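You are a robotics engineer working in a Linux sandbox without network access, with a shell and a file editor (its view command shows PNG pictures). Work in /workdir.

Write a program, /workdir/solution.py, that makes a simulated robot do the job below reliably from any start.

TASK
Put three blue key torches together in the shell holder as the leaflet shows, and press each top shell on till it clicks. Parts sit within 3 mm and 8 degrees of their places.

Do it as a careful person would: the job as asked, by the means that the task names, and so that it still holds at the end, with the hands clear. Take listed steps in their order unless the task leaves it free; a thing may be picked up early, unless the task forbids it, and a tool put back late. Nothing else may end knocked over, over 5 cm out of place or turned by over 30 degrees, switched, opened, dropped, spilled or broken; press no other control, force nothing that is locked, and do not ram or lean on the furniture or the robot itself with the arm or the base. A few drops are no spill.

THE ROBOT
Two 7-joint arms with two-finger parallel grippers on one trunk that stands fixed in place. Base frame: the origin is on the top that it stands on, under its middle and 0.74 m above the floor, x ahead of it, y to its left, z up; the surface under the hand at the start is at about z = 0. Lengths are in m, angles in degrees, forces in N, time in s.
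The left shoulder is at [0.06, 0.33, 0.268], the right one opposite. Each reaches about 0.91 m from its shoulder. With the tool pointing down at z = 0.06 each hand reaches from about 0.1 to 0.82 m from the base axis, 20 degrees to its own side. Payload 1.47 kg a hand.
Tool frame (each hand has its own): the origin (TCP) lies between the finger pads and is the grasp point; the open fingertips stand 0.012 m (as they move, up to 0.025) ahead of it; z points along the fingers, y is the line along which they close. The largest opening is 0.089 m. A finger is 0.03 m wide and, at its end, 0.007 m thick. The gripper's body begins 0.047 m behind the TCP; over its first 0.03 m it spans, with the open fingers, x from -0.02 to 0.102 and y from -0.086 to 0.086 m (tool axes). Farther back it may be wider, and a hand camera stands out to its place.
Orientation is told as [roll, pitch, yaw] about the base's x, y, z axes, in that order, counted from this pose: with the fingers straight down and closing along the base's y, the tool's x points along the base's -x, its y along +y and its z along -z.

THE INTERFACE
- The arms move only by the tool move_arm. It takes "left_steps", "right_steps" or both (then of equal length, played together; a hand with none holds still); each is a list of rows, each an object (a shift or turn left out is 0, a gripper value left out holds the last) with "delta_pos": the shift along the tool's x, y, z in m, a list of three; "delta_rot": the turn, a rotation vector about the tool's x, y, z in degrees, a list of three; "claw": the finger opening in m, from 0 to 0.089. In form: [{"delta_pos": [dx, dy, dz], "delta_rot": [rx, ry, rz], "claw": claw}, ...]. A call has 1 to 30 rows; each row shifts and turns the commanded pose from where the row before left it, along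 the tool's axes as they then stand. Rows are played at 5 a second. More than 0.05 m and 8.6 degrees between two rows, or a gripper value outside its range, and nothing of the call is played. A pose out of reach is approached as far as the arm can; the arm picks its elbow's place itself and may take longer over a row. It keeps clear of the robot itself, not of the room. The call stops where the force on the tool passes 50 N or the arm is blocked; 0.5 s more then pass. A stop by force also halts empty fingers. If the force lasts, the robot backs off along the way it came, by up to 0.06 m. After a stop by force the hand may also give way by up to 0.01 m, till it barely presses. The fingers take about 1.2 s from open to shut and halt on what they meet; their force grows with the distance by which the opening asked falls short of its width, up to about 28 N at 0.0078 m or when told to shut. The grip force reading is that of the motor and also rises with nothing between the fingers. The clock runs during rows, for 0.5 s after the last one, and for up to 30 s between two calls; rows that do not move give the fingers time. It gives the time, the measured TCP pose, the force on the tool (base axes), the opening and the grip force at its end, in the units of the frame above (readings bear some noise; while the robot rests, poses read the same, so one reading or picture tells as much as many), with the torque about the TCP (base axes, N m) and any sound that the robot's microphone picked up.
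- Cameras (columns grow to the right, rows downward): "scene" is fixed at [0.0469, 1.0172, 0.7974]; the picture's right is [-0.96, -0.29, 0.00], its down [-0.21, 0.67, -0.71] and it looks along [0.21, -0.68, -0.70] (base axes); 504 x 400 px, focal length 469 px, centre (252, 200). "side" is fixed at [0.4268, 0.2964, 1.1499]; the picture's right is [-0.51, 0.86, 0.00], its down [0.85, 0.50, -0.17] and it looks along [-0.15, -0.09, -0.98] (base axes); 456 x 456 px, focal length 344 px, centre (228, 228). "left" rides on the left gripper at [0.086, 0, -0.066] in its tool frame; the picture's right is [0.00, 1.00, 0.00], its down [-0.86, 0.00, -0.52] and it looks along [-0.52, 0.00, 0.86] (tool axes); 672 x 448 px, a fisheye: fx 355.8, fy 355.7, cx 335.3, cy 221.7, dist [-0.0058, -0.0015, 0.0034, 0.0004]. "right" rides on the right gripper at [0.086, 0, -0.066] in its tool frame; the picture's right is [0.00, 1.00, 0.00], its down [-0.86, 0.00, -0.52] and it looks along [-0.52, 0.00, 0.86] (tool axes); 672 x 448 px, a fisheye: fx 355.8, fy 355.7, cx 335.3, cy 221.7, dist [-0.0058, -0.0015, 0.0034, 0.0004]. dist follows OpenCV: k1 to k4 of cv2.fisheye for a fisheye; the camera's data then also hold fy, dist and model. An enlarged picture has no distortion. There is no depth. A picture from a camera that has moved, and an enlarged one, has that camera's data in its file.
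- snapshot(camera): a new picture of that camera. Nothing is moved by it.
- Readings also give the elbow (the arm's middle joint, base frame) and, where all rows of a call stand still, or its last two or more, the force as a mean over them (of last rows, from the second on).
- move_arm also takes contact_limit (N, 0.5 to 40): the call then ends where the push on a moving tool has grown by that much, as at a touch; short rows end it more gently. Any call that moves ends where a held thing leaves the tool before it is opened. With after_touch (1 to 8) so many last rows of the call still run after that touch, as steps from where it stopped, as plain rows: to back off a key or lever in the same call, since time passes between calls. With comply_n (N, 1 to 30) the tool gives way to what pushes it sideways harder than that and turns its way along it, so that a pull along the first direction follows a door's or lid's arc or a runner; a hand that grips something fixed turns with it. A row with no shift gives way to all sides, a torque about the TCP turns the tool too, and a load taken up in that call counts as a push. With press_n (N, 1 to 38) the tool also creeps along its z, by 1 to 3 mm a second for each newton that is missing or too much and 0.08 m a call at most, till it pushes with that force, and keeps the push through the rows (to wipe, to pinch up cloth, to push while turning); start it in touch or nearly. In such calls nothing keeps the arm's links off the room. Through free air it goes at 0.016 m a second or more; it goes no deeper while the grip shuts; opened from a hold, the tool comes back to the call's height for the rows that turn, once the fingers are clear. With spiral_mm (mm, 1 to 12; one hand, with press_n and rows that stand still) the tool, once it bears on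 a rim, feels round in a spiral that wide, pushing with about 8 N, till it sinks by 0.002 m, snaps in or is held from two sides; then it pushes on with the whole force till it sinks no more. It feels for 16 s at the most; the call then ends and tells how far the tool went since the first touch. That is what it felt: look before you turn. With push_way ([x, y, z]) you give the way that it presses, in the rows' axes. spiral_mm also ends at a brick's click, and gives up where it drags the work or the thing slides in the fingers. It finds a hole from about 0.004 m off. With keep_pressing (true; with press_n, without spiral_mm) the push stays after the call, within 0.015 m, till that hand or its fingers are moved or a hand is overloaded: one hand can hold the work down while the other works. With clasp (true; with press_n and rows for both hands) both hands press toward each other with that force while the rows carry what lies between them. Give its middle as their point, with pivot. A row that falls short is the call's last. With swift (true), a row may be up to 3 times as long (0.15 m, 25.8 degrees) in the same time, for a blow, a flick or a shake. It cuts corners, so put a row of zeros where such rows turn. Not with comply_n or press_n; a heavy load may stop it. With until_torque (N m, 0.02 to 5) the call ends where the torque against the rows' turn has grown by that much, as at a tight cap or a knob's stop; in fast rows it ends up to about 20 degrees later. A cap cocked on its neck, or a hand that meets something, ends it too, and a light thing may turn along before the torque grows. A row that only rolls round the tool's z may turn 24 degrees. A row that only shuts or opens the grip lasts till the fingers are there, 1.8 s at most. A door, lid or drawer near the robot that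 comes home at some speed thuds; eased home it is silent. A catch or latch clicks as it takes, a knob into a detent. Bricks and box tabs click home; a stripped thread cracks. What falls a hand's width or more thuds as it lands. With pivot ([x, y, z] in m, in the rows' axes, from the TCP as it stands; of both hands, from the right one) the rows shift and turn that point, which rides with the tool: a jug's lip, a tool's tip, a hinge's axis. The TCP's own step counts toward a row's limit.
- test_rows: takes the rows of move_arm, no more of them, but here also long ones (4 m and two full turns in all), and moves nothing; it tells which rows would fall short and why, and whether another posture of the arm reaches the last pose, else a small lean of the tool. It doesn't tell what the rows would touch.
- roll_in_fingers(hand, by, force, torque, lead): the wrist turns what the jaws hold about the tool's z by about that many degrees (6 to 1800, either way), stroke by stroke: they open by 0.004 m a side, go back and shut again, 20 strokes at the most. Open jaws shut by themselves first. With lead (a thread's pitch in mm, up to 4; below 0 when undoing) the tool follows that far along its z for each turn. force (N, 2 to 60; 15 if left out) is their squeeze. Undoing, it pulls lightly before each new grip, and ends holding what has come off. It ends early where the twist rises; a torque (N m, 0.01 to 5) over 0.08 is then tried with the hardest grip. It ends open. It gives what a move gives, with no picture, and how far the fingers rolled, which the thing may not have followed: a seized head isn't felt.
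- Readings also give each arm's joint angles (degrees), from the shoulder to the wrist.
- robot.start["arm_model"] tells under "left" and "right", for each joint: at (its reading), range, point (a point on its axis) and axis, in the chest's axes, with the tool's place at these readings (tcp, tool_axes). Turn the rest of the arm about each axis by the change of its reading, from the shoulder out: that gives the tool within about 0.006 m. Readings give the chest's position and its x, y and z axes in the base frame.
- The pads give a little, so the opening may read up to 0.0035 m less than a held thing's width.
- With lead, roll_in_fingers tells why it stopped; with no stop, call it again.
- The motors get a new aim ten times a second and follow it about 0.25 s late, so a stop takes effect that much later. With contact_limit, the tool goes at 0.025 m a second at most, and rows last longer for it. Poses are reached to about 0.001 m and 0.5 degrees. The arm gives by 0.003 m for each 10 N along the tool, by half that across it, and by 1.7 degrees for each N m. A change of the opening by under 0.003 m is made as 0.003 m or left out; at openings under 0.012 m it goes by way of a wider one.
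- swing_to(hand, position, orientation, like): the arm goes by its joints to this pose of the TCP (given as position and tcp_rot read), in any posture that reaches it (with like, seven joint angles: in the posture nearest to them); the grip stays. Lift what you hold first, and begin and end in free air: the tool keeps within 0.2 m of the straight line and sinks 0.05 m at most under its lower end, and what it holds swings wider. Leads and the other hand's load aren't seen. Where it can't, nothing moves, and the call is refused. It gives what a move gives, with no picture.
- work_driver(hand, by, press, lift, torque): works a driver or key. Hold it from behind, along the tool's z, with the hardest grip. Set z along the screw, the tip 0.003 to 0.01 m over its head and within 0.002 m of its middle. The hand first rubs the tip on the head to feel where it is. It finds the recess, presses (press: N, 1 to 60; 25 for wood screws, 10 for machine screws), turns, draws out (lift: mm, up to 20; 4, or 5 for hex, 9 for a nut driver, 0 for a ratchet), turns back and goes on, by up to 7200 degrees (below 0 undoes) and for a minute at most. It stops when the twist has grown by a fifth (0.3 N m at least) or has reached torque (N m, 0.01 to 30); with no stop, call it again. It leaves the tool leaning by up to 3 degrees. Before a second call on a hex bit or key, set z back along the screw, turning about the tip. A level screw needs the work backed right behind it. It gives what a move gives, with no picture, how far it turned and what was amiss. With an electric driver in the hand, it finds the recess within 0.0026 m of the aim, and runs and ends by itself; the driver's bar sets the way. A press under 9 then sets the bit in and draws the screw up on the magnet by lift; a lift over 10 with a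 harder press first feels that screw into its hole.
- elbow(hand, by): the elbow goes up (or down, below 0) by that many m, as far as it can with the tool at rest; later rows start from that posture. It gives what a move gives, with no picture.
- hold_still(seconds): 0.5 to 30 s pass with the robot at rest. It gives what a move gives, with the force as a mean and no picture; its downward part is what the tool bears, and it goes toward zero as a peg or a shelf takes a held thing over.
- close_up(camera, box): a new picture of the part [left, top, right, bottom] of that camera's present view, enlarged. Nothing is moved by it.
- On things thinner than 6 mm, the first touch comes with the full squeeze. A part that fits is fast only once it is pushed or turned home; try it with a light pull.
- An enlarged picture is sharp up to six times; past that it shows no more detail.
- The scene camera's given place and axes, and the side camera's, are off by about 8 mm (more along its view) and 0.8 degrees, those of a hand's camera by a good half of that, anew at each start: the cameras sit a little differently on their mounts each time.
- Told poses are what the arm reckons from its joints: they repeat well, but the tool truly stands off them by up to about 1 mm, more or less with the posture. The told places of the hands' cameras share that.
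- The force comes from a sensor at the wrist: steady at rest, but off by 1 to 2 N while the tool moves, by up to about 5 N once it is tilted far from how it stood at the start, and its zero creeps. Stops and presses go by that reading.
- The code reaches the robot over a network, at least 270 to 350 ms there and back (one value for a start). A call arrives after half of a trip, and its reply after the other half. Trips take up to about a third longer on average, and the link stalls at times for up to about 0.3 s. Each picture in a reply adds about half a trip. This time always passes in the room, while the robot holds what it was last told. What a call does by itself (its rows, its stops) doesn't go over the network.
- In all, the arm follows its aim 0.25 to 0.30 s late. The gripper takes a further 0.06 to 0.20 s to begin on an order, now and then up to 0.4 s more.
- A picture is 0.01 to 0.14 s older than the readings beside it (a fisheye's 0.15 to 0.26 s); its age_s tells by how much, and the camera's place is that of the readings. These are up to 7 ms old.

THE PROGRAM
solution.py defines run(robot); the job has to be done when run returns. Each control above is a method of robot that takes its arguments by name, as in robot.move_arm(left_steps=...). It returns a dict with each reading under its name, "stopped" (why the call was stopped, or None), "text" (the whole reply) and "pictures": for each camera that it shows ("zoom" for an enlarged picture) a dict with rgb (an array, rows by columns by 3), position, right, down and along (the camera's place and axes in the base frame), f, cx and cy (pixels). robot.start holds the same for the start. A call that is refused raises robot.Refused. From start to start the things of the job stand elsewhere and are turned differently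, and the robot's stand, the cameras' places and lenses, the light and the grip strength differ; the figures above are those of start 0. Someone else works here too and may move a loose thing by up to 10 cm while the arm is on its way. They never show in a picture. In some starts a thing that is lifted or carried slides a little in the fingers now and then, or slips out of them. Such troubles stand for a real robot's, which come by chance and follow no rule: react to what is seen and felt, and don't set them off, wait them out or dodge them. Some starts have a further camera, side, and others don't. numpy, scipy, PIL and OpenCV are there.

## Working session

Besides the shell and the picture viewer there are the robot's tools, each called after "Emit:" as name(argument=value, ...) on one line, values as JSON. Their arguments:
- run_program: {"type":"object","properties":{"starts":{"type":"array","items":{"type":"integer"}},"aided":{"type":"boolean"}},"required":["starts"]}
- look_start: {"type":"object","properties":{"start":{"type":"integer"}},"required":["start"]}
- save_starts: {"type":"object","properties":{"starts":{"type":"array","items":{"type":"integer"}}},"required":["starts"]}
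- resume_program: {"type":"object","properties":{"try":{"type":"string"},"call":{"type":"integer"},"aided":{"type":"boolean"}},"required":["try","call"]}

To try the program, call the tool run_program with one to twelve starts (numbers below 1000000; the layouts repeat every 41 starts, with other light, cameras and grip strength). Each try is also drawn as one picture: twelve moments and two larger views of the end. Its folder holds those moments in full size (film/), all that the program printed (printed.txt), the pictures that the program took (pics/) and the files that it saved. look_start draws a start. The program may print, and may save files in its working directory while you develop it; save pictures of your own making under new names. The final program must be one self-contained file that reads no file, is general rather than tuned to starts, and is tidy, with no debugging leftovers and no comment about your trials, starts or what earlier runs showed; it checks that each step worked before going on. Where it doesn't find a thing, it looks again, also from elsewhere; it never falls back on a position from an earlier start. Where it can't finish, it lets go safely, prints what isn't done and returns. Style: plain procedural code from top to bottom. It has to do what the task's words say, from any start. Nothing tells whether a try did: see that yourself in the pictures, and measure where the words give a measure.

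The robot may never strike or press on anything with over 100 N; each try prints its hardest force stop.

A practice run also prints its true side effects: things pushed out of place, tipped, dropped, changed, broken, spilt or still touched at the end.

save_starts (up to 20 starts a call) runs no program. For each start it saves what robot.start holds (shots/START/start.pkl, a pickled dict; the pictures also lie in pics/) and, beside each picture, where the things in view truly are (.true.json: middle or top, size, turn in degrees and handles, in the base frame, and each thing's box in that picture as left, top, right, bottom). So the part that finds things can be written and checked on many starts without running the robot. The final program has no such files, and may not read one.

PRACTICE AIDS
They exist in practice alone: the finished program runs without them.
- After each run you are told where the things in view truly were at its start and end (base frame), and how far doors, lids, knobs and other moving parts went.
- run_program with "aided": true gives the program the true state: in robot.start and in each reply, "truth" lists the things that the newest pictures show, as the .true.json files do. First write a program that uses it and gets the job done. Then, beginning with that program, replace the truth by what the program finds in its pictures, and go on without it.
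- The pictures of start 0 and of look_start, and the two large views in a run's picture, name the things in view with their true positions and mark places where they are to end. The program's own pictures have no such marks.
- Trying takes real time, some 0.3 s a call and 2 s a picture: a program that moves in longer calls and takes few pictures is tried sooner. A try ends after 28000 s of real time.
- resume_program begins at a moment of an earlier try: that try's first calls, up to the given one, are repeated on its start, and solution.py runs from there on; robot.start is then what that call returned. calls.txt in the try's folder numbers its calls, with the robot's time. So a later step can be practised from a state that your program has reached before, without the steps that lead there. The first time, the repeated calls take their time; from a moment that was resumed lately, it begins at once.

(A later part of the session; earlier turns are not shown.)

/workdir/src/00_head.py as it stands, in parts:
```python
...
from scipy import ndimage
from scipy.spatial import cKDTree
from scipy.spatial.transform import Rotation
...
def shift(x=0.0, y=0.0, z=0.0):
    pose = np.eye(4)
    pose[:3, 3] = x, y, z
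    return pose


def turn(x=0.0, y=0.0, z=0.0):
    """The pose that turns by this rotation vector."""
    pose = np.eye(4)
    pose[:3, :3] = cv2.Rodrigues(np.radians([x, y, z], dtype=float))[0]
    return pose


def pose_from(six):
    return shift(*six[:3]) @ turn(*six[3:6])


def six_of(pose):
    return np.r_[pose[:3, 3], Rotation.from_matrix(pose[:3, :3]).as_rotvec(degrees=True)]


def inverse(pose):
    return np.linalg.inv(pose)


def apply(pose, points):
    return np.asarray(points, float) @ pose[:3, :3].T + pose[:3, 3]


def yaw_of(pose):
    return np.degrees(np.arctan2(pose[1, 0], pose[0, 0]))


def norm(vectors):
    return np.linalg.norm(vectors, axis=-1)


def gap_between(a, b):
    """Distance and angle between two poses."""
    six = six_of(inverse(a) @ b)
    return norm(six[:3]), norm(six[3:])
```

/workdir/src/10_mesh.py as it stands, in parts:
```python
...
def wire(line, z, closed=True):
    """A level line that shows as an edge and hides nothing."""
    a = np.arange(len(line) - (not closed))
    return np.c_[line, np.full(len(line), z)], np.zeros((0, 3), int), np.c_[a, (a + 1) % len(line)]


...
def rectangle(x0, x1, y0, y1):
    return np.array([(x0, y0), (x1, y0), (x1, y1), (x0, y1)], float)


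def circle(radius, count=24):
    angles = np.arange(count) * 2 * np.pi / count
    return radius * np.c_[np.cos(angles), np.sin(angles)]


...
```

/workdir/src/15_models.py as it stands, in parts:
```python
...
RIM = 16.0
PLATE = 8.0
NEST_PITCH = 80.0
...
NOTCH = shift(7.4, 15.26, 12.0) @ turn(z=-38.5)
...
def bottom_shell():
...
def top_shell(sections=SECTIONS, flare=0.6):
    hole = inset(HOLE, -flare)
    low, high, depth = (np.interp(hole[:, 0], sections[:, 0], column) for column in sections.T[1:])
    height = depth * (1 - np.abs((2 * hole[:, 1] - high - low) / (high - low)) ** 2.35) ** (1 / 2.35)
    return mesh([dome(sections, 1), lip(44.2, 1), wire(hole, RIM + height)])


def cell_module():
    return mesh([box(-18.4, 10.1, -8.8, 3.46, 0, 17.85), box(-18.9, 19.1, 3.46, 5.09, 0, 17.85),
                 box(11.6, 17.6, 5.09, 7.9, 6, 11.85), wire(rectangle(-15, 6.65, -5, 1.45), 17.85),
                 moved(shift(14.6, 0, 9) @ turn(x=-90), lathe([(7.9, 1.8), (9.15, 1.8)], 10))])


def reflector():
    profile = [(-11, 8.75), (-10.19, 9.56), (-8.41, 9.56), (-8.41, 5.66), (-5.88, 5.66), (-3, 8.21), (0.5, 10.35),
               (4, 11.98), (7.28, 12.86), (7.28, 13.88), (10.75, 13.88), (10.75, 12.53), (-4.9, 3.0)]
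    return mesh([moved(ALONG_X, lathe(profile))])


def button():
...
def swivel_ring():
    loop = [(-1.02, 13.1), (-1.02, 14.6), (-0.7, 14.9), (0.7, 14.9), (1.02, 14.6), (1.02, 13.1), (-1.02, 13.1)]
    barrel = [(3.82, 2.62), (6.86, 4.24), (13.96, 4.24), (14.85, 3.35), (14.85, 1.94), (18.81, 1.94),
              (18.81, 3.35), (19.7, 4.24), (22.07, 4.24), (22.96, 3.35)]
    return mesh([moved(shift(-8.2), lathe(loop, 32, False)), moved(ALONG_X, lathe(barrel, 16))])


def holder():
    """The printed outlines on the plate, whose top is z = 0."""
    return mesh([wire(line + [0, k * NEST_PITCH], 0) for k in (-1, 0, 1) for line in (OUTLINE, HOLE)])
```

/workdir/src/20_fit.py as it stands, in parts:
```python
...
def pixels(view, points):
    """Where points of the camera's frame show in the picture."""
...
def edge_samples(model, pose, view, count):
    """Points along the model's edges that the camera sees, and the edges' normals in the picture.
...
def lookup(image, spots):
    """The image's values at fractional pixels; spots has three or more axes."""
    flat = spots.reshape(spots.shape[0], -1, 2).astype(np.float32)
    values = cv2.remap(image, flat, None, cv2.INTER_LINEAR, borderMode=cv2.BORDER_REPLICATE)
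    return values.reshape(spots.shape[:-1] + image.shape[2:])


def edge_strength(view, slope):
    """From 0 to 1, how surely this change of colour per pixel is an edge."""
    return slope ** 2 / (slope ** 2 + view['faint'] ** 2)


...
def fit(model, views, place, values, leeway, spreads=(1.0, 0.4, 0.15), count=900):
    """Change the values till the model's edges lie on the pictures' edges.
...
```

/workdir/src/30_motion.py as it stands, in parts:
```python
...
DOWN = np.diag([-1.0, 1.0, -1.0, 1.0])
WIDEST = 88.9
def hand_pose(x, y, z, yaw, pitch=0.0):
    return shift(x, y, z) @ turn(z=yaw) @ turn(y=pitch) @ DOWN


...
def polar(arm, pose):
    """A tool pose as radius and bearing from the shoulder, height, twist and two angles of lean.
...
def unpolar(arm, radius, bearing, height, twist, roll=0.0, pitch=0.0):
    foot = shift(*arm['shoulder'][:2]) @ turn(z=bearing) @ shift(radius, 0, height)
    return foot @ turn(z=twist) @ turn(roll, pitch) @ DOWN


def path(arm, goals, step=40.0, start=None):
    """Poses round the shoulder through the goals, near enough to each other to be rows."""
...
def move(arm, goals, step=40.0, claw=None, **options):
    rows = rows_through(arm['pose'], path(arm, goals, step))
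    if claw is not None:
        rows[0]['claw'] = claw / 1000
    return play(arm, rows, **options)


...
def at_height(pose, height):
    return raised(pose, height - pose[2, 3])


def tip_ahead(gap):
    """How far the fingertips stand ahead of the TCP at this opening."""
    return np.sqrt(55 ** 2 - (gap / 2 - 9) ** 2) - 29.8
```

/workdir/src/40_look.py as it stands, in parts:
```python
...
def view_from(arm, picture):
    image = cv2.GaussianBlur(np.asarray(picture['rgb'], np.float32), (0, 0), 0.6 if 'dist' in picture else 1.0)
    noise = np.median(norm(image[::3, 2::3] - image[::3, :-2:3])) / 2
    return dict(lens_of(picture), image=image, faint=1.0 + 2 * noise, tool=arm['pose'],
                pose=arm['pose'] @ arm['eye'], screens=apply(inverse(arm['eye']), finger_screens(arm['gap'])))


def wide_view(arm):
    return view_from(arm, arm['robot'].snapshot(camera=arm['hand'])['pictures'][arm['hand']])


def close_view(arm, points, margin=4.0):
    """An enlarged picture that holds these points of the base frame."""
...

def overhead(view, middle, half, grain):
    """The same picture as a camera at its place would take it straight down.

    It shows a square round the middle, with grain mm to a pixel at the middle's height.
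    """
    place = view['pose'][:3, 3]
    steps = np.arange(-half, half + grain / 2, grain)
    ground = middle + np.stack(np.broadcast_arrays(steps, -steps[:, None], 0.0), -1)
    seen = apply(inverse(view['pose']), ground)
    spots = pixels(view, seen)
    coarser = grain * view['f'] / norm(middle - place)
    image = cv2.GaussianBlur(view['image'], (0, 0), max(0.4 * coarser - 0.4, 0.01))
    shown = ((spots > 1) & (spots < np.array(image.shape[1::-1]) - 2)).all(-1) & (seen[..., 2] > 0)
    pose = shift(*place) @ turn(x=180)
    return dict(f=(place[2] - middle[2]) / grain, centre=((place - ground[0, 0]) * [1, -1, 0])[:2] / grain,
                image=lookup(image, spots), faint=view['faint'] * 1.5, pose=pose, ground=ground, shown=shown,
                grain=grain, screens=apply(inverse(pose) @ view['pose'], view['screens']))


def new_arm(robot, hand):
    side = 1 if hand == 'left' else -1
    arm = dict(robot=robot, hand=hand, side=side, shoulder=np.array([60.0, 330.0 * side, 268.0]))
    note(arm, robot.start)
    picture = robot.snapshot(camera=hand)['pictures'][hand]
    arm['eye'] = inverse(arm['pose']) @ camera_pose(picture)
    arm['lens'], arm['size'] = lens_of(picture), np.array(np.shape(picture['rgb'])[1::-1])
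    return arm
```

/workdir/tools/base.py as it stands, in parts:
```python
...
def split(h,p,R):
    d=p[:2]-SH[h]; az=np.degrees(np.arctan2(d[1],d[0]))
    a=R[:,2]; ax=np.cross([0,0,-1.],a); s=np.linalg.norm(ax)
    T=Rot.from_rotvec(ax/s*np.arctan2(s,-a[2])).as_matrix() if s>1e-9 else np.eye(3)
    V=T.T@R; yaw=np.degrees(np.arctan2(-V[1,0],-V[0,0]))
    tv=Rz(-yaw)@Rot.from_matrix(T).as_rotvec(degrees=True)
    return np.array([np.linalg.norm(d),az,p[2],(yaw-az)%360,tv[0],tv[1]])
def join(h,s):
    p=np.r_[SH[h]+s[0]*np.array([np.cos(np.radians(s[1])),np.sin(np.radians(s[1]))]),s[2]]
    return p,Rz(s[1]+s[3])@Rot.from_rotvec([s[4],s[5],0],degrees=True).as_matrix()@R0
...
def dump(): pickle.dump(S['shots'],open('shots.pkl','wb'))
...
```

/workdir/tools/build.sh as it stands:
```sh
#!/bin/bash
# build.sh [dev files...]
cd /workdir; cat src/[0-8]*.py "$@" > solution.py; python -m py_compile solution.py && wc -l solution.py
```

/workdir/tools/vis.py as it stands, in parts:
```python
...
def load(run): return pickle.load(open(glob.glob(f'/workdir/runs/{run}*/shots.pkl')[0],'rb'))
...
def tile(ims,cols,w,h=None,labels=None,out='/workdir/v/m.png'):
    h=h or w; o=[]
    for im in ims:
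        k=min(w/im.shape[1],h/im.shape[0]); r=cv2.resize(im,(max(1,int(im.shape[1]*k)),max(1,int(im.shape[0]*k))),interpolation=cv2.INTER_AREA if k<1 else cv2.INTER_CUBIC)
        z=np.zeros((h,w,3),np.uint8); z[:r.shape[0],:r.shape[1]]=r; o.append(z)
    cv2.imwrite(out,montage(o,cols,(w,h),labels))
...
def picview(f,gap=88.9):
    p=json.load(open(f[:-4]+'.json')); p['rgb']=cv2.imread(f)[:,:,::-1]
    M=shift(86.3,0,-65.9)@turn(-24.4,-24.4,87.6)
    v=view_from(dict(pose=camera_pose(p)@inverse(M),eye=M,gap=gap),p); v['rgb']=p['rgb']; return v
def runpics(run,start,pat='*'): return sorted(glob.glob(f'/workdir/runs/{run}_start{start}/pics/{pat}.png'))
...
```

```bash
cd /workdir; cat >> src/15_models.py <<'E'


def leaflet():
    """The corners of the leaning card and of its foot; its front edge lies along y."""
    return np.array([(x, y, z) for y in (-212, 212) for x, z in ((0, 0), (150, 265), (190, 0))], float)


# For each kind of part: its mesh and colour, how it lies before it is taken, and its place in the torch.
KINDS = {
    'bottom shell': dict(model=bottom_shell(), colour='blue', lie=shift(), seat=shift()),
    'cell module': dict(model=cell_module(), colour='pale', lie=shift(), seat=shift(-7.7, -2.5, 7.07)),
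    'reflector': dict(model=reflector(), colour='pale', lie=shift(z=11.9) @ turn(y=-14), seat=shift(31, 0, RIM)),
    'button': dict(model=button(), colour='pink', lie=shift(), seat=NOTCH @ shift(0, 1.44, 0.1)),
    'swivel ring': dict(model=swivel_ring(), colour='tray', lie=shift(z=12.7), seat=shift(-60.2, 1.65, RIM)),
    'top shell': dict(model=top_shell(), colour='blue', lie=shift(z=-RIM), seat=shift()),
}
HOLDER = holder()
PLATE_CORNERS = wire(rectangle(-100, 62, -127, 133), 0)[0]
E
cat >> src/20_fit.py <<'E'


def refine(model, views, pose, leeway, spreads=(1.0, 0.4, 0.15), axes=None):
    """The pose near this one that fits best, and the share of the edges found.

    leeway is along and about the axes, which are level and follow the model's x unless given.
    """
    frame = turn(z=yaw_of(pose)) if axes is None else axes.copy()
    frame[:3, 3] = apply(pose, middle_of(model))
    rest = inverse(frame) @ pose
    values, found = fit(model, views, lambda v, view: inverse(view['pose']) @ frame @ pose_from(v) @ rest,
                        np.zeros(6), np.array(leeway, float), spreads)
    return frame @ pose_from(values) @ rest, found


def overhead(view, middle, half, grain):
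    """The same picture as a camera at its place would take it straight down.

    It shows a square round the middle, with grain mm to a pixel at the middle's height.
    """
    place = view['pose'][:3, 3]
    steps = np.arange(-half, half + grain / 2, grain)
    ground = middle + np.stack(np.broadcast_arrays(steps, -steps[:, None], 0.0), -1)
    seen = apply(inverse(view['pose']), ground)
    spots = pixels(view, seen)
    coarser = grain * view['f'] / norm(middle - place)
    image = cv2.GaussianBlur(view['image'], (0, 0), max(0.5 * coarser - 0.4, 0.01))
    shown = ((spots > 1) & (spots < np.array(image.shape[1::-1]) - 2)).all(-1) & (seen[..., 2] > 0)
    pose = shift(*place) @ turn(x=180)
    return dict(f=(place[2] - middle[2]) / grain, centre=((place - ground[0, 0]) * [1, -1, 0])[:2] / grain,
                image=lookup(image, spots), faint=view['faint'] + 3, pose=pose, ground=ground, shown=shown,
                screens=apply(inverse(pose) @ view['pose'], view['screens']))


def search(model, view, guess, reach, swing, count=3):
    """The poses that match best among those within reach mm and swing degrees of the guess."""
    middle, size = apply(guess, middle_of(model)), size_of(model)
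    grain = max(0.25 + size / 60, 0.8 * norm(middle - view['pose'][:3, 3]) / view['f'])
    span = int(reach / grain) + 1
    top = overhead(view, middle, 1.4 * size + reach + 4 * grain, grain)
    slopes = np.stack([cv2.Sobel(top['image'], cv2.CV_32F, *d) / 8 for d in ((1, 0), (0, 1))], -1)
    whole = norm(norm(slopes)) + 1e-6
    maps = []
    for normal in circle(1, 24)[:12]:
        slope = norm(slopes @ normal)
        match = edge_strength(top, slope) * (slope / whole) ** 6 * top['shown']
        maps.append(np.pad(cv2.GaussianBlur(match, (0, 0), 0.8), span))
    windows = np.lib.stride_tricks.sliding_window_view(np.array(maps), (2 * span + 1,) * 2, (1, 2))
    turns = int(swing / np.degrees(2 * grain / size))
    poses = [shift(*middle) @ turn(z=yaw) @ shift(*-middle) @ guess
             for yaw in np.linspace(-swing, swing, 2 * turns + 3)]
    scores = np.zeros((len(poses),) + windows.shape[3:])
    for pose, score in zip(poses, scores):
        seen = inverse(top['pose']) @ pose
        points, normals = edge_samples(model, seen, top, 240)
        columns, rows = np.rint(pixels(top, apply(seen, points))).astype(int).T
        bins = np.rint(np.arctan2(normals[:, 1], normals[:, 0]) * 12 / np.pi).astype(int) % 12
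        score += windows[bins, rows, columns].sum(0) / (len(bins) + 10)
    peaks = np.flatnonzero(scores == ndimage.maximum_filter(scores, (7, 9, 9), mode='nearest'))
    best = np.unravel_index(peaks[np.argsort(-scores.flat[peaks])[:count]], scores.shape)
    return [shift((column - span) * grain, (span - row) * grain) @ poses[k] for k, row, column in zip(*best)]


def locate(model, view, guess, reach, swing, leeway, count=3):
    """Search, then fit: poses with the share of the edges found, the best first."""
    rough = 0.4 + size_of(model) / 50
    fine = max(0.2, 0.8 * norm(guess[:3, 3] - view['pose'][:3, 3]) / view['f'])
    fits = [refine(model, [view], pose, leeway, np.geomspace(max(rough, fine), fine, 3))
            for pose in search(model, view, guess, reach, swing, count)]
    return sorted(fits, key=lambda result: -result[1])
E
cat >> src/10_mesh.py <<'E'


def middle_of(model):
    return (model['points'].min(0) + model['points'].max(0)) / 2


def size_of(model):
    return norm(model['points'] - middle_of(model)).max()
E
python - <<'E'
s=open('/workdir/src/40_look.py').read()
a=s.index('def overhead'); b=s.index('def new_arm')
open('/workdir/src/40_look.py','w').write(s[:a]+s[b:])
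E
cat > src/45_room.py <<'E'


# ------------------------------------------------------------------ where a hand can go

HIGH = 330.0
POSTS = [(60, 330, 52), (60, -330, 52), (0, 0, 42)]


def grid(*ranges):
    """Points all over a box, at most 8 mm apart."""
    axes = [np.linspace(a, b, int(abs(b - a) / 8) + 2) for a, b in ranges]
    return np.stack(np.meshgrid(*axes), -1).reshape(-1, 3)


def hand_points(gap):
    """Points that outline the fingers, the gripper's body and the camera, in the tool's frame."""
    tip, half, knuckle = tip_ahead(gap), gap / 2, 53 + 0.4 * gap
    finger = np.vstack([grid((-15, 15), (half, half + 7), (tip - 38, tip)),
                        grid((-9, 9), (half + 14, half + 14), (tip - 38, tip - 9)),
                        grid((-18, 18), (half + 28, half + 28), (tip - 42, tip - 42)),
                        grid((-18, 18), (knuckle, knuckle), (tip - 85, tip - 55))])
    wrist = [wire(circle(48, 12), z)[0] for z in (-80, -150, -220, -290)]
    return np.vstack([finger, finger * [1, -1, 1], grid((75, 110), (-22, 22), (-58, -58)),
                      grid((112, 112), (-22, 22), (-100, -100)), grid((-56, -56), (-20, 20), (-78, -78))] + wrist)


def room_left(world, points):
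    """How far these points keep from the leaflet, the arms' feet and the camera's post."""
    gaps = [norm(points[..., :2] - post[:2]) - post[2] + np.maximum(points[..., 2] - 330, 0) * (post[1] != 0)
            for post in POSTS]
    if world['leaflet'] is not None:
        x, y, z = np.moveaxis(apply(inverse(world['leaflet']), points), -1, 0)
        gaps.append(np.max([0.5 * z - 0.866 * x, np.abs(y) - 212, z - 265, x - 190], 0))
    return np.min(gaps, 0).min(-1)


def in_reach(arm, pose, margin=0.0):
    """Whether the arm's links and its last joint allow this pose."""
    wrist = apply(pose, [0, 0, -247]) - arm['shoulder']
    along = wrist @ pose[:3, 2]
    across = norm(wrist - along * pose[:3, 2])
    _, bearing, _, twist, _, _ = polar(arm, pose)
    return (norm(wrist[:2]) > 120 and norm(wrist) > 188 + margin and np.hypot(along, across - 76) < 634 - margin
            and abs(twist - 180) < 166 - margin and -80 < bearing * arm['side'] < 135)


def route(world, arm, goal, height, gap):
    """Poses by which the hand gets to the goal at this height, round the leaflet or over it."""
    points = hand_points(gap)
    ends = [at_height(pose, max(pose[2, 3], height)) for pose in (arm['pose'], goal)]
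    a, b = (polar(arm, pose) for pose in ends)
    least = min(8, *(room_left(world, apply(pose, points)) - 2 for pose in ends))
    ways = [[]]
    for radius, level in ((400, 0), (330, 0), (260, 0), (330, 200), (330, HIGH)):
        ways.append([unpolar(arm, np.clip(p[0], 250, radius), p[1], max(p[2], level), *p[3:]) for p in (a, b)])
    ways.append([at_height(pose, HIGH) for pose in ends])
    for way in ways:
        goals = [ends[0]] + way + [ends[1]]
        if all(room_left(world, apply(pose, points)) > least for pose in path(arm, goals[1:], 20, ends[0])):
            break
    return [pose for pose, last in zip(goals + [goal], [arm['pose']] + goals) if sum(gap_between(pose, last)) > 0.01]


def travel(world, arm, goal, height=110.0, claw=None, step=40.0):
    """Take the hand to the goal, after the other one has made way. Returns whether it got there."""
    for other in world['arms']:
        if other is not arm and not other['parked']:
            park(world, other)
    arm['parked'] = False
    stopped = move(arm, route(world, arm, goal, height, max(arm['gap'], claw or 0)) or [goal], step, claw)
    distance, angle = gap_between(arm['pose'], goal)
    return not stopped and distance < 8 and angle < 3


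def park(world, arm):
    arm['parked'] = True
    move(arm, route(world, arm, unpolar(arm, 330, 80 * arm['side'], HIGH, 180), 200, arm['gap']) or [arm['pose']])


def aimed(arm, target, distance, yaw, pitch):
    """The tool's pose from which the camera looks straight at the target."""
    pose = hand_pose(0, 0, 0, yaw, pitch)
    return shift(*target - apply(pose @ arm['eye'], [0, 0, distance])) @ pose


def can_hover(world, arm, pose, gap=WIDEST):
    points = apply(pose, hand_points(gap))
    return in_reach(arm, pose, 10) and room_left(world, points) > 15 and points[:, 2].min() > 50
E
cat > src/50_find.py <<'E'


# ------------------------------------------------------------------ finding things

TABLE_MIDDLE = np.array([340.0, 100.0, 6.0])
ON_MAT = (5, 5, 0.7, 1, 1, 10)
FREE = (8, 8, 8, 2, 2, 3)
AREAS = {'blue': (900, 7000), 'pink': (25, 500), 'pale': (90, 2500), 'tray': (9000, 24000)}
STATIONS = [(300, -10, 20), (300, 45, 15), (300, -55, 20), (480, 35, 35), (480, -40, 35), (290, 100, 12)]


def colours(top):
    """Masks of the mat and of the parts' colours, told by their tint against the mat's."""
    logs = np.log(top['image'] + 8)
    red, blue, light = logs[..., 0] - logs[..., 1], logs[..., 2] - logs[..., 1], logs[..., 1]
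    green = top['shown'] & (red < -0.25) & (blue < 0.03)
    if green.any():
        red, blue, light = (values - np.median(values[green]) for values in (red, blue, light))
    lit = top['shown'] & (light > -0.75)
    masks = dict(mat=lit & (np.abs(red) < 0.17) & (np.abs(blue) < 0.06), pink=lit & (red > 0.4) & (blue > 0.12),
                 blue=lit & (blue - 0.25 * red > 0.05) & (red < 0.42))
    masks['pale'] = masks['tray'] = lit & (red > 0.24) & ~masks['blue'] & ~masks['pink']
    return masks


def cover(top, points, grow):
    """The mask of what these points enclose in the picture, grown by some pixels."""
    mask = np.zeros(top['shown'].shape, np.uint8)
    spots = np.rint(pixels(top, apply(inverse(top['pose']), points))).astype(np.int32)
    cv2.fillConvexPoly(mask, cv2.convexHull(spots), 1)
    return cv2.dilate(mask, np.ones((2 * grow + 1,) * 2, np.uint8)) > 0


def points_of(thing):
    return apply(thing['pose'], KINDS[thing['kind']]['model']['points'])


def blobs(world, view):
    """Patches of the parts' colours that nothing known accounts for."""
    top = overhead(view, np.r_[view['pose'][:2, 3], 8.0], 440, 1.25)
    known = [apply(world['holder'], PLATE_CORNERS), apply(world['leaflet'], leaflet())]
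    known += [wire(circle(post[2] + 14) + post[:2], np.tile([0, 200], 12))[0] for post in POSTS]
    known += [points_of(thing) for thing in world['things'] if thing['kind'] != 'swivel ring']
    unknown = ~np.any([cover(top, points, 3) for points in known], 0)
    masks, found = colours(top), []
    for colour, (least, most) in AREAS.items():
        labels, count = ndimage.label(ndimage.binary_closing(masks[colour] & unknown, iterations=2))
        for k, region in enumerate(ndimage.find_objects(labels)):
            patch = top['ground'][region][labels[region] == k + 1]
            if least < len(patch) * 1.25 ** 2 < most and np.ptp(patch, axis=0).max() < 2.2 * np.sqrt(most):
                found.append(dict(colour=colour, middle=patch.mean(0), points=patch))
    return found


def lying(kind, middle, yaw=0.0):
    """The pose of a part that lies as usual with its middle over this point."""
    pose = turn(z=yaw) @ KINDS[kind]['lie']
    return shift(*middle[:2] - apply(pose, middle_of(KINDS[kind]['model']))[:2]) @ pose


def identify(world, arm, blob):
    """Enlarge a patch and add the parts that it turns out to be."""
    view = close_view(arm, np.vstack([blob['points'] - [0, 0, 8], blob['points'] + [0, 0, 12]]), 12)
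    extent = norm(blob['points'] - blob['middle']).max()
    results = []
    for kind, part in KINDS.items():
        if part['colour'] == blob['colour']:
            reach = 8 + abs(extent - size_of(part['model'])) * 0.8
            count = 8 if blob['colour'] == 'tray' else 3
            results += [(found, kind, pose) for pose, found
                        in locate(part['model'], view, lying(kind, blob['middle']), reach, 180, ON_MAT, count)]
    trace('identify', blob['colour'], blob['middle'][:2], [(k[:4], round(f, 2)) for f, k, p in results])
    for found, kind, pose in sorted(results, key=lambda result: -result[0]):
        thing = dict(kind=kind, pose=pose)
        middle = points_of(thing).mean(0)
        if found > 0.45 and all(norm(points_of(other) - middle).min() > 10 and
                                norm(points_of(other).mean(0) - middle) > 18 for other in world['things']):
            world['things'].append(thing)
            trace('  found', kind, six_of(pose), yaw_of(pose), round(found, 2))


def count_of(world, kind):
    return sum(thing['kind'] == kind for thing in world['things'])


def study(world, arm, wanted):
    """Find the parts under the hand's camera, till there are as many as wanted."""
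    view = wide_view(arm)
    camera = view['pose'][:3, 3]
    tried = []
    while True:
        missing = {KINDS[kind]['colour'] for kind in wanted if count_of(world, kind) < wanted[kind]}
        fresh = [blob for blob in blobs(world, view) if blob['colour'] in missing
                 and norm((blob['middle'] - camera)[:2]) < 0.8 * camera[2]
                 and all(norm(blob['middle'] - middle) > 6 for middle in tried)]
        if not fresh:
            return not missing
        blob = min(fresh, key=lambda b: norm(b['middle'] - camera))
        tried.append(blob['middle'])
        identify(world, arm, blob)


def survey(world, wanted):
    """Look over the table from one place after another."""
    for offset in (0, 1):
        for arm in world['arms']:
            for radius, bearing, pitch in STATIONS:
                goal = unpolar(arm, radius + 60 * offset, (bearing + 20 * offset) * arm['side'], HIGH,
                               180 + 50 * offset, 0, pitch)
                if goal[1, 3] * world['arms'][0]['side'] > -480:
                    travel(world, arm, goal, HIGH, WIDEST)
                    if study(world, arm, wanted):
                        return True
    return False


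def find_holder(views):
    """The holder's pose and the share of its edges found, in the view that shows it best."""
    results = [(None, 0.0)]
    for view in views:
        top = overhead(view, np.r_[view['pose'][:2, 3], PLATE], 440, 2.5)
        labels, count = ndimage.label(ndimage.binary_fill_holes(colours(top)['blue']))
        for k in np.flatnonzero(np.bincount(labels.ravel())[1:] * 2.5 ** 2 > 14000):
            middle = top['ground'][labels == k + 1].mean(0)
            results += locate(HOLDER, view, shift(*middle), 70, 180, FREE, 2)
    return max(results, key=lambda result: result[1])


def find_leaflet(views):
    """The leaflet stands where no view shows the mat, with mat before it and beside it."""
    tops = [overhead(view, TABLE_MIDDLE, 720, 3.0) for view in views]
    mat = np.any([colours(top)['mat'] for top in tops], 0)
    signs = np.where(mat, -1, np.any([top['shown'] for top in tops], 0)).astype(np.float32)
    offsets = np.stack(np.meshgrid(np.arange(-90, 91) * 3.0, np.arange(90, -91, -1) * 3.0, [0]), -1)[:, :, 0]
    results = []
    for yaw in np.arange(-24, 25, 1.5):
        x, y, _ = np.moveaxis(apply(turn(z=-yaw), offsets), -1, 0)
        inside = (x > 0) & (x < 60) & (np.abs(y) < 212)
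        around = (x > -30) & (x < 60) & (np.abs(y) < 242) & ~inside
        scores = cv2.filter2D(signs, -1, (inside / inside.sum() - around / around.sum()).astype(np.float32))
        x, y, _ = tops[0]['ground'].reshape(-1, 3)[scores.argmax()]
        results.append((scores.max(), shift(x, y) @ turn(z=yaw)))
    return max(results, key=lambda result: result[0])[1]


def calibrate(world, arm):
    """Find how the camera truly sits on the hand, from views of the holder from several sides."""
    sights = []
    for twist, pitch, nest in ((180, 31, 0), (250, 0, 1), (290, 31, -1), (180, 0, -1), (110, 0, 1), (70, 31, 0)):
        target = apply(world['holder'], [0, nest * NEST_PITCH, 0])
        bearing = polar(arm, shift(*target) @ DOWN)[1]
        for distance, pull in ((d, p) for p in range(0, 400, 40) for d in (200, 260, 320)):
            aim = target - apply(turn(z=bearing), [pull, 0, 0])
            goal = aimed(arm, aim, distance + 0.6 * pull, bearing + twist, pitch)
            if can_hover(world, arm, goal):
                break
        travel(world, arm, goal, 150, WIDEST)
        view = close_view(arm, apply(world['holder'], HOLDER['points']), 15)
        pose, found = locate(HOLDER, view, world['holder'], 30, 4, FREE, 1)[0]
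        trace('sight', arm['hand'], twist, distance, pull, six_of(pose), round(found, 2))
        if found > 0.5:
            sights.append((arm['pose'], apply(inverse(view['pose']) @ pose, HOLDER['points'][::8])))

    def misses(values):
        eye, plate = arm['eye'] @ pose_from(values[:6]), world['holder'] @ pose_from(values[6:])
        errors = [values / [80, 80, 80, 10, 10, 10, 200, 200, 200, 5, 5, 50], [(plate[2, 3] - PLATE) / 3]]
        for tool, seen in sights:
            now = apply(inverse(tool @ eye) @ plate, HOLDER['points'][::8])
            errors.append((now / norm(now)[:, None] - seen / norm(seen)[:, None]).ravel() * 200 / len(seen) ** 0.5)
        return np.concatenate(errors)

    result = least_squares(misses, np.zeros(12))
    trace('calibrated', arm['hand'], result.x, np.sqrt(2 * result.cost / max(len(sights), 1)))
    arm['eye'] = arm['eye'] @ pose_from(result.x[:6])
    world['holder'] = world['holder'] @ pose_from(result.x[6:])
    return len(sights) >= 4


def take_stock(robot):
    """Find the holder, the leaflet and the parts."""
    arms = [new_arm(robot, hand) for hand in ('left', 'right')]
    world = dict(arms=arms, things=[], holder=None, leaflet=None)
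    for arm in arms:
        move(arm, [at_height(arm['pose'], HIGH + 10)], claw=WIDEST)
    views = []
    for arm in arms:
        for radius, bearing in ((330, -50), (330, -10), (380, 30)):
            travel(world, arm, unpolar(arm, radius, bearing * arm['side'], HIGH, 180, 0, 31), HIGH)
            views.append(wide_view(arm))
        world['holder'], found = find_holder(views)
        trace('holder', found)
        if found > 0.45:
            break
    world['leaflet'] = find_leaflet(views)
    trace('holder', six_of(world['holder']), 'leaflet', six_of(world['leaflet']))
    for arm in arms:
        calibrate(world, arm)
        for view in views:
            view['pose'] = view['tool'] @ view['arm']['eye']
    world['leaflet'] = find_leaflet(views)
    trace('holder', six_of(world['holder']), 'leaflet', six_of(world['leaflet']))
    survey(world, dict.fromkeys(KINDS, 3))
    return world
E
sed -i 's/^from scipy.spatial import cKDTree/from scipy.optimize import least_squares\nfrom scipy.spatial import cKDTree/' src/00_head.py
sed -i "s/tool=arm\['pose'\],$/arm=arm, tool=arm['pose'],/; s/side=side, shoulder/side=side, parked=False, shoulder/" src/40_look.py
cat > dev/log.py <<'E'

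import pickle, time
np.set_printoptions(suppress=True, linewidth=200, precision=2)
LOG = open('log.txt', 'w')
SHOTS = []
def trace(*a):
    LOG.write(' '.join(str(round(float(x), 2)) if isinstance(x, (float, np.floating)) else str(x).replace('np.float64', '') for x in a) + '\n'); LOG.flush()
log = trace
_view_from = view_from
def view_from(arm, picture):
    view = _view_from(arm, picture)
    SHOTS.append(dict(hand=arm['hand'], pose=arm['pose'], eye=arm['eye'], gap=arm['gap'], f=picture['f'], position=np.array(picture['position'])))
    pickle.dump(SHOTS, open('meta.pkl', 'wb'))
    LOG.write('[%d] ' % (len(SHOTS) - 1))
    return view
def save_world(world, name='world.pkl'):
    strip = lambda a: {k: v for k, v in a.items() if k != 'robot'}
    pickle.dump(dict(world, arms=[strip(a) for a in world['arms']]), open(name, 'wb'))
E
cat > dev/stock.py <<'E'

def run(robot):
    t = time.process_time()
    world = take_stock(robot)
    save_world(world)
    print({k: count_of(world, k) for k in KINDS}, time.process_time() - t)
E
cd tools; cat >> vis.py <<'E'
def trace(*a): print(*a)
np.set_printoptions(precision=2)
def runview(run,start,k,eye=None):
    d=f'/workdir/runs/{run}_start{start}'; m=pickle.load(open(d+'/meta.pkl','rb'))[k]
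    fs=[f for f in sorted(glob.glob(d+'/pics/*.png'),key=lambda f:int(os.path.basename(f).split('_')[0])) if not os.path.basename(f).startswith('000_')]
    f=fs[k+len(fs)-len(pickle.load(open(d+'/meta.pkl','rb')))]
    p=json.load(open(f[:-4]+'.json')); p['rgb']=cv2.imread(f)[:,:,::-1]; assert abs(p['f']-m['f'])<0.2
    v=view_from(dict(m,eye=m['eye'] if eye is None else eye),p); v['rgb']=p['rgb']; return v
def runworld(run,start): return pickle.load(open(f'/workdir/runs/{run}_start{start}/world.pkl','rb'))
E
cat > t1.py <<'E'
from vis import *
import time
for n in range(10):
    V=[picview(f) for f in runpics('008',n)[-3:]]; t=time.time()
    H,f=find_holder(V); L=find_leaflet(V); print(n,six_of(H),round(f,2),six_of(L)[[0,1,5]],round(time.time()-t,1))
E
python t1.py
```

```text
0 [388.13 271.64  12.63  -0.05  -0.99  -0.46] 0.79 [511. 262.  -3.] 0.8
1 [383.71  73.79  19.29  -0.53  -0.19  -0.17] 0.83 [523. -47.   0.] 1.1
2 [379.29 368.12   7.87  -0.25  -0.33  -0.23] 0.79 [517. 430.   3.] 0.7
3 [389.3  267.92   5.14   1.85  -0.07  -0.79] 0.8 [532. 274.   0.] 1.0
4 [332.8  117.83   9.75  -0.12   0.65   0.17] 0.76 [484. 139.   0.] 0.7
5 [383.99 369.24   9.93  -0.61  -0.29   0.17] 0.73 [520.  382.   -1.5] 0.7
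6 [387.93 166.68   5.04  -0.13   0.66   0.07] 0.82 [526.  154.   -4.5] 1.1
7 [385.41  70.13   1.5   -0.21   0.7    0.1 ] 0.73 [532.  115.    1.5] 0.7
8 [386.4  -31.4    1.68  -0.08  -0.22   0.24] 0.87 [526.  -26.   -1.5] 1.1
9 [340.63 217.    13.83   0.03  -0.61   0.04] 0.79 [487.  220.   -1.5] 0.7
```

```bash
cd /workdir; tools/build.sh dev/log.py dev/stock.py
```

```text
905 solution.py
```

Emit:
run_program(starts=[0])

```text
start 0: the program ran to its end; ended at 167 s after 71 calls; force stops 0; side effects: none; picture: runs/010_start0/film.png
truly, at the start (base frame, m): bottom shell middle [0.299, 0.538, 0.01], turned 149.0 degrees; cell module middle [0.462, 0.151, 0.009], turned 101.0 degrees; lamp reflector middle [0.245, 0.347, 0.012], turned -34.0 degrees; large button middle [0.395, 0.118, 0.004], turned 59.0 degrees; swivel ring middle [0.268, 0.071, 0.013], turned 0.0 degrees; bottom shell middle [0.493, 0.687, 0.01], turned -55.0 degrees; cell module middle [0.174, 0.293, 0.009], turned 59.0 degrees; lamp reflector middle [0.161, 0.054, 0.012], turned 130.0 degrees; large button middle [0.161, 0.561, 0.004], turned 88.0 degrees; swivel ring middle [0.268, 0.015, 0.013], turned 0.0 degrees; bottom shell middle [0.421, 0.503, 0.01], turned 121.0 degrees; cell module middle [0.113, 0.612, 0.009], turned 93.0 degrees; lamp reflector middle [0.451, -0.147, 0.012], turned 31.0 degrees; large button middle [0.148, 0.477, 0.004], turned -86.0 degrees; swivel ring middle [0.268, -0.041, 0.013], turned 0.0 degrees; top shell middle [0.179, 0.201, 0.008], turned -159.0 degrees
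truly, at the end (base frame, m): bottom shell middle [0.299, 0.538, 0.01], turned 149.0 degrees; cell module middle [0.462, 0.151, 0.009], turned 101.0 degrees; lamp reflector middle [0.245, 0.347, 0.012], turned -34.0 degrees; large button middle [0.395, 0.118, 0.004], turned 59.0 degrees; swivel ring middle [0.268, 0.071, 0.013], turned 0.0 degrees; bottom shell middle [0.493, 0.687, 0.01], turned -55.0 degrees; cell module middle [0.174, 0.293, 0.009], turned 59.0 degrees; lamp reflector middle [0.161, 0.054, 0.012], turned 130.0 degrees; large button middle [0.161, 0.561, 0.004], turned 88.0 degrees; swivel ring middle [0.268, 0.015, 0.013], turned 0.0 degrees; bottom shell middle [0.421, 0.503, 0.01], turned 121.0 degrees; cell module middle [0.113, 0.612, 0.009], turned 93.0 degrees; lamp reflector middle [0.451, -0.147, 0.012], turned 31.0 degrees; large button middle [0.148, 0.477, 0.004], turned -86.0 degrees; swivel ring middle [0.268, -0.041, 0.013], turned 0.0 degrees; top shell middle [0.179, 0.201, 0.008], turned -159.0 degrees
{'bottom shell': 3, 'cell module': 3, 'reflector': 3, 'button': 3, 'swivel ring': 3, 'top shell': 3} 41.979642126
```

```bash
cd /workdir; d=$(ls -d runs/*_start0 | tail -1); echo $d; cat $d/log.txt | cut -c1-220; cat $d/printed.txt | tail -20
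```

```text
runs/010_start0
[0] [1] [2] holder 0.8
holder [387.65 267.8   12.04   0.49   1.09  -0.25] leaflet [508. 262.   0.   0.   0.  -3.]
[3] sight left 180 260 0 [386.78 269.43  12.61  -0.01  -0.    -0.41] 0.7
[4] sight left 250 200 0 [384.95 273.82  10.27  -0.4   -0.21  -0.43] 0.76
[5] sight left 290 200 0 [385.21 272.58  11.82   0.02  -0.1   -0.62] 0.72
[6] sight left 180 200 0 [389.19 268.05   9.99  -0.18   0.05  -0.53] 0.79
[7] sight left 110 200 0 [385.54 265.61  10.59   0.01   0.04  -0.45] 0.75
[8] sight left 70 200 0 [383.38 267.51  12.08   0.17  -0.09  -0.56] 0.72
calibrated left [ 0.15  2.86  4.53  0.09 -0.01 -0.56 -3.15  1.9  -4.27 -0.52 -0.96  0.27] 0.17
[9] sight right 180 200 0 [381.93 267.7    1.62   0.05  -0.07   0.26] 0.69
[10] sight right 250 200 120 [388.8  265.     4.44  -0.05   0.2    0.29] 0.72
[11] sight right 290 200 0 [387.49 268.51   1.52   0.25  -0.14   0.22] 0.76
[12] sight right 180 200 0 [378.43 265.12   4.22  -0.08  -0.15   0.25] 0.73
[13] sight right 110 200 120 [376.59 272.13   4.06   0.16  -0.25   0.13] 0.75
[14] sight right 70 200 80 [382.22 274.53   0.78   0.36   0.45   0.28] 0.76
calibrated right [ 2.62 -3.46 -7.53  0.12 -0.36  0.48  0.13  0.73  0.99  0.06 -0.05 -0.3 ] 0.31
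holder [384.55 270.48   8.83   0.04   0.07  -0.29] leaflet [505. 265.   0.   0.   0.  -3.]
[15] [16] identify pale [465.71 148.43] [('cell', (0.79)), ('cell', (0.51)), ('cell', (0.21)), ('refl', (0.22)), ('refl', (0.19)), ('refl', (0.17))]
  found cell module [461.71 151.45  -1.37   0.01  -0.06 100.67] 100.67 0.79
[17] identify pink [394.89 119.5 ] [('butt', (0.71)), ('butt', (0.24)), ('butt', (0.23))]
  found button [394.36 118.48  -0.12   0.24   0.07  58.52] 58.52 0.71
[18] identify pale [245.07 346.59] [('cell', (0.17)), ('cell', (0.16)), ('cell', (0.15)), ('refl', (0.72)), ('refl', (0.2)), ('refl', (0.19))]
  found reflector [244.6  347.59  10.42  -4.17 -13.31 -33.72] -33.87 0.72
[19] identify pale [432.61  38.1 ] [('cell', (0.16)), ('cell', (0.13)), ('cell', (0.11)), ('refl', (0.17)), ('refl', (0.14)), ('refl', (0.11))]
[20] identify blue [181.64 203.62] [('bott', (0.13)), ('bott', (0.09)), ('bott', (0.08)), ('top ', (0.52)), ('top ', (0.11)), ('top ', (0.11))]
  found top shell [ 178.8   205.5   -14.99   -0.1     2.39 -159.44] -159.46 0.52
[21] identify pale [173.14 288.03] [('cell', (0.81)), ('cell', (0.45)), ('cell', (0.27)), ('refl', (0.19)), ('refl', (0.18)), ('refl', (0.15))]
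  found cell module [173.28 293.45  -1.35   0.49   0.16  59.21] 59.21 0.81
[22] identify blue [433.72  29.83] [('bott', (0.13)), ('bott', (0.09)), ('bott', (0.08)), ('top ', (0.67)), ('top ', (0.19)), ('top ', (0.1))]
  found top shell [ 431.18   28.55  -16.18   -0.7     1.21 -101.07] -101.08 0.67
[23] identify blue [423.59 505.74] [('bott', (0.59)), ('bott', (0.11)), ('bott', (0.1)), ('top ', (0.24)), ('top ', (0.14)), ('top ', (0.11))]
  found bottom shell [424.1  504.29   0.73   0.5   -0.6  121.48] 121.49 0.59
[24] identify tray [293.74  18.18] [('swiv', (0.59)), ('swiv', (0.56)), ('swiv', (0.54)), ('swiv', (0.47)), ('swiv', (0.45)), ('swiv', (0.44)), ('swiv', (0.43)), ('swiv', (0.42))]
  found swivel ring [268.11 -40.29  11.65   0.57  -0.08   0.08] 0.08 0.59
  found swivel ring [267.98  15.43  11.37   0.67  -0.41   0.35] 0.35 0.56
  found swivel ring [268.03  71.41  11.48   0.47  -0.55   0.44] 0.44 0.54
[25] identify pale [284.13 523.32] [('cell', (0.49)), ('cell', (0.2)), ('cell', 0.0), ('refl', (0.63)), ('refl', (0.26)), ('refl', 0.0)]
  found reflector [286.17 515.97  11.72   9.2  -17.92  53.84] 54.38 0.63
[26] identify blue [304.82 543.67] [('bott', (0.63)), ('bott', (0.13)), ('bott', (0.11)), ('top ', (0.44)), ('top ', (0.2)), ('top ', (0.14))]
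  found bottom shell [301.83 540.32   0.74   0.41  -0.48 149.17] 149.17 0.63
[27] identify pale [150.89 474.64] [('cell', (0.1)), ('cell', (0.1)), ('cell', (0.09)), ('refl', (0.1)), ('refl', (0.09)), ('refl', (0.06))]
[28] [29] identify pink [162.48 561.6 ] [('butt', (0.74)), ('butt', (0.39)), ('butt', (0.21))]
  found button [161.7  560.27  -0.61  -0.16   1.2   88.66] 88.67 0.74
[30] identify pink [150.26 477.74] [('butt', (0.59)), ('butt', (0.23)), ('butt', (0.2))]
  found button [149.31 476.14   0.32   1.49  -1.29 -85.51] -85.51 0.59
[31] identify pale [115.17 608.75] [('cell', (0.75)), ('cell', (0.41)), ('cell', (0.38)), ('refl', (0.21)), ('refl', (0.21)), ('refl', (0.21))]
  found cell module [113.61 611.17  -0.94   0.13   0.56  92.71] 92.72 0.75
[32] [33] identify pale [160.33  54.26] [('cell', (0.19)), ('cell', (0.15)), ('cell', (0.12)), ('refl', (0.69)), ('refl', (0.19)), ('refl', (0.17))]
  found reflector [160.76  54.2   11.11  15.88  -7.16 129.3 ] 130.05 0.69
[34] identify blue [ 293.08 -159.01] [('bott', (0.13)), ('bott', (0.09)), ('bott', (0.09)), ('top ', (0.42)), ('top ', (0.12)), ('top ', (0.1))]
[35] [36] identify blue [492.77 688.72] [('bott', (0.66)), ('bott', (0.11)), ('bott', (0.11)), ('top ', (0.45)), ('top ', (0.13)), ('top ', (0.12))]
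  found bottom shell [491.24 685.06   1.34   0.21  -0.2  -55.39] -55.39 0.66
[37] [38] identify blue [ 304.8  -168.39] [('bott', (0.15)), ('bott', (0.1)), ('bott', (0.08)), ('top ', (0.45)), ('top ', (0.18)), ('top ', (0.1))]
  found top shell [ 305.97 -170.87  -15.43   -2.03   -0.21   32.53] 32.53 0.45
{'bottom shell': 3, 'cell module': 3, 'reflector': 3, 'button': 3, 'swivel ring': 3, 'top shell': 3} 41.979642126
```

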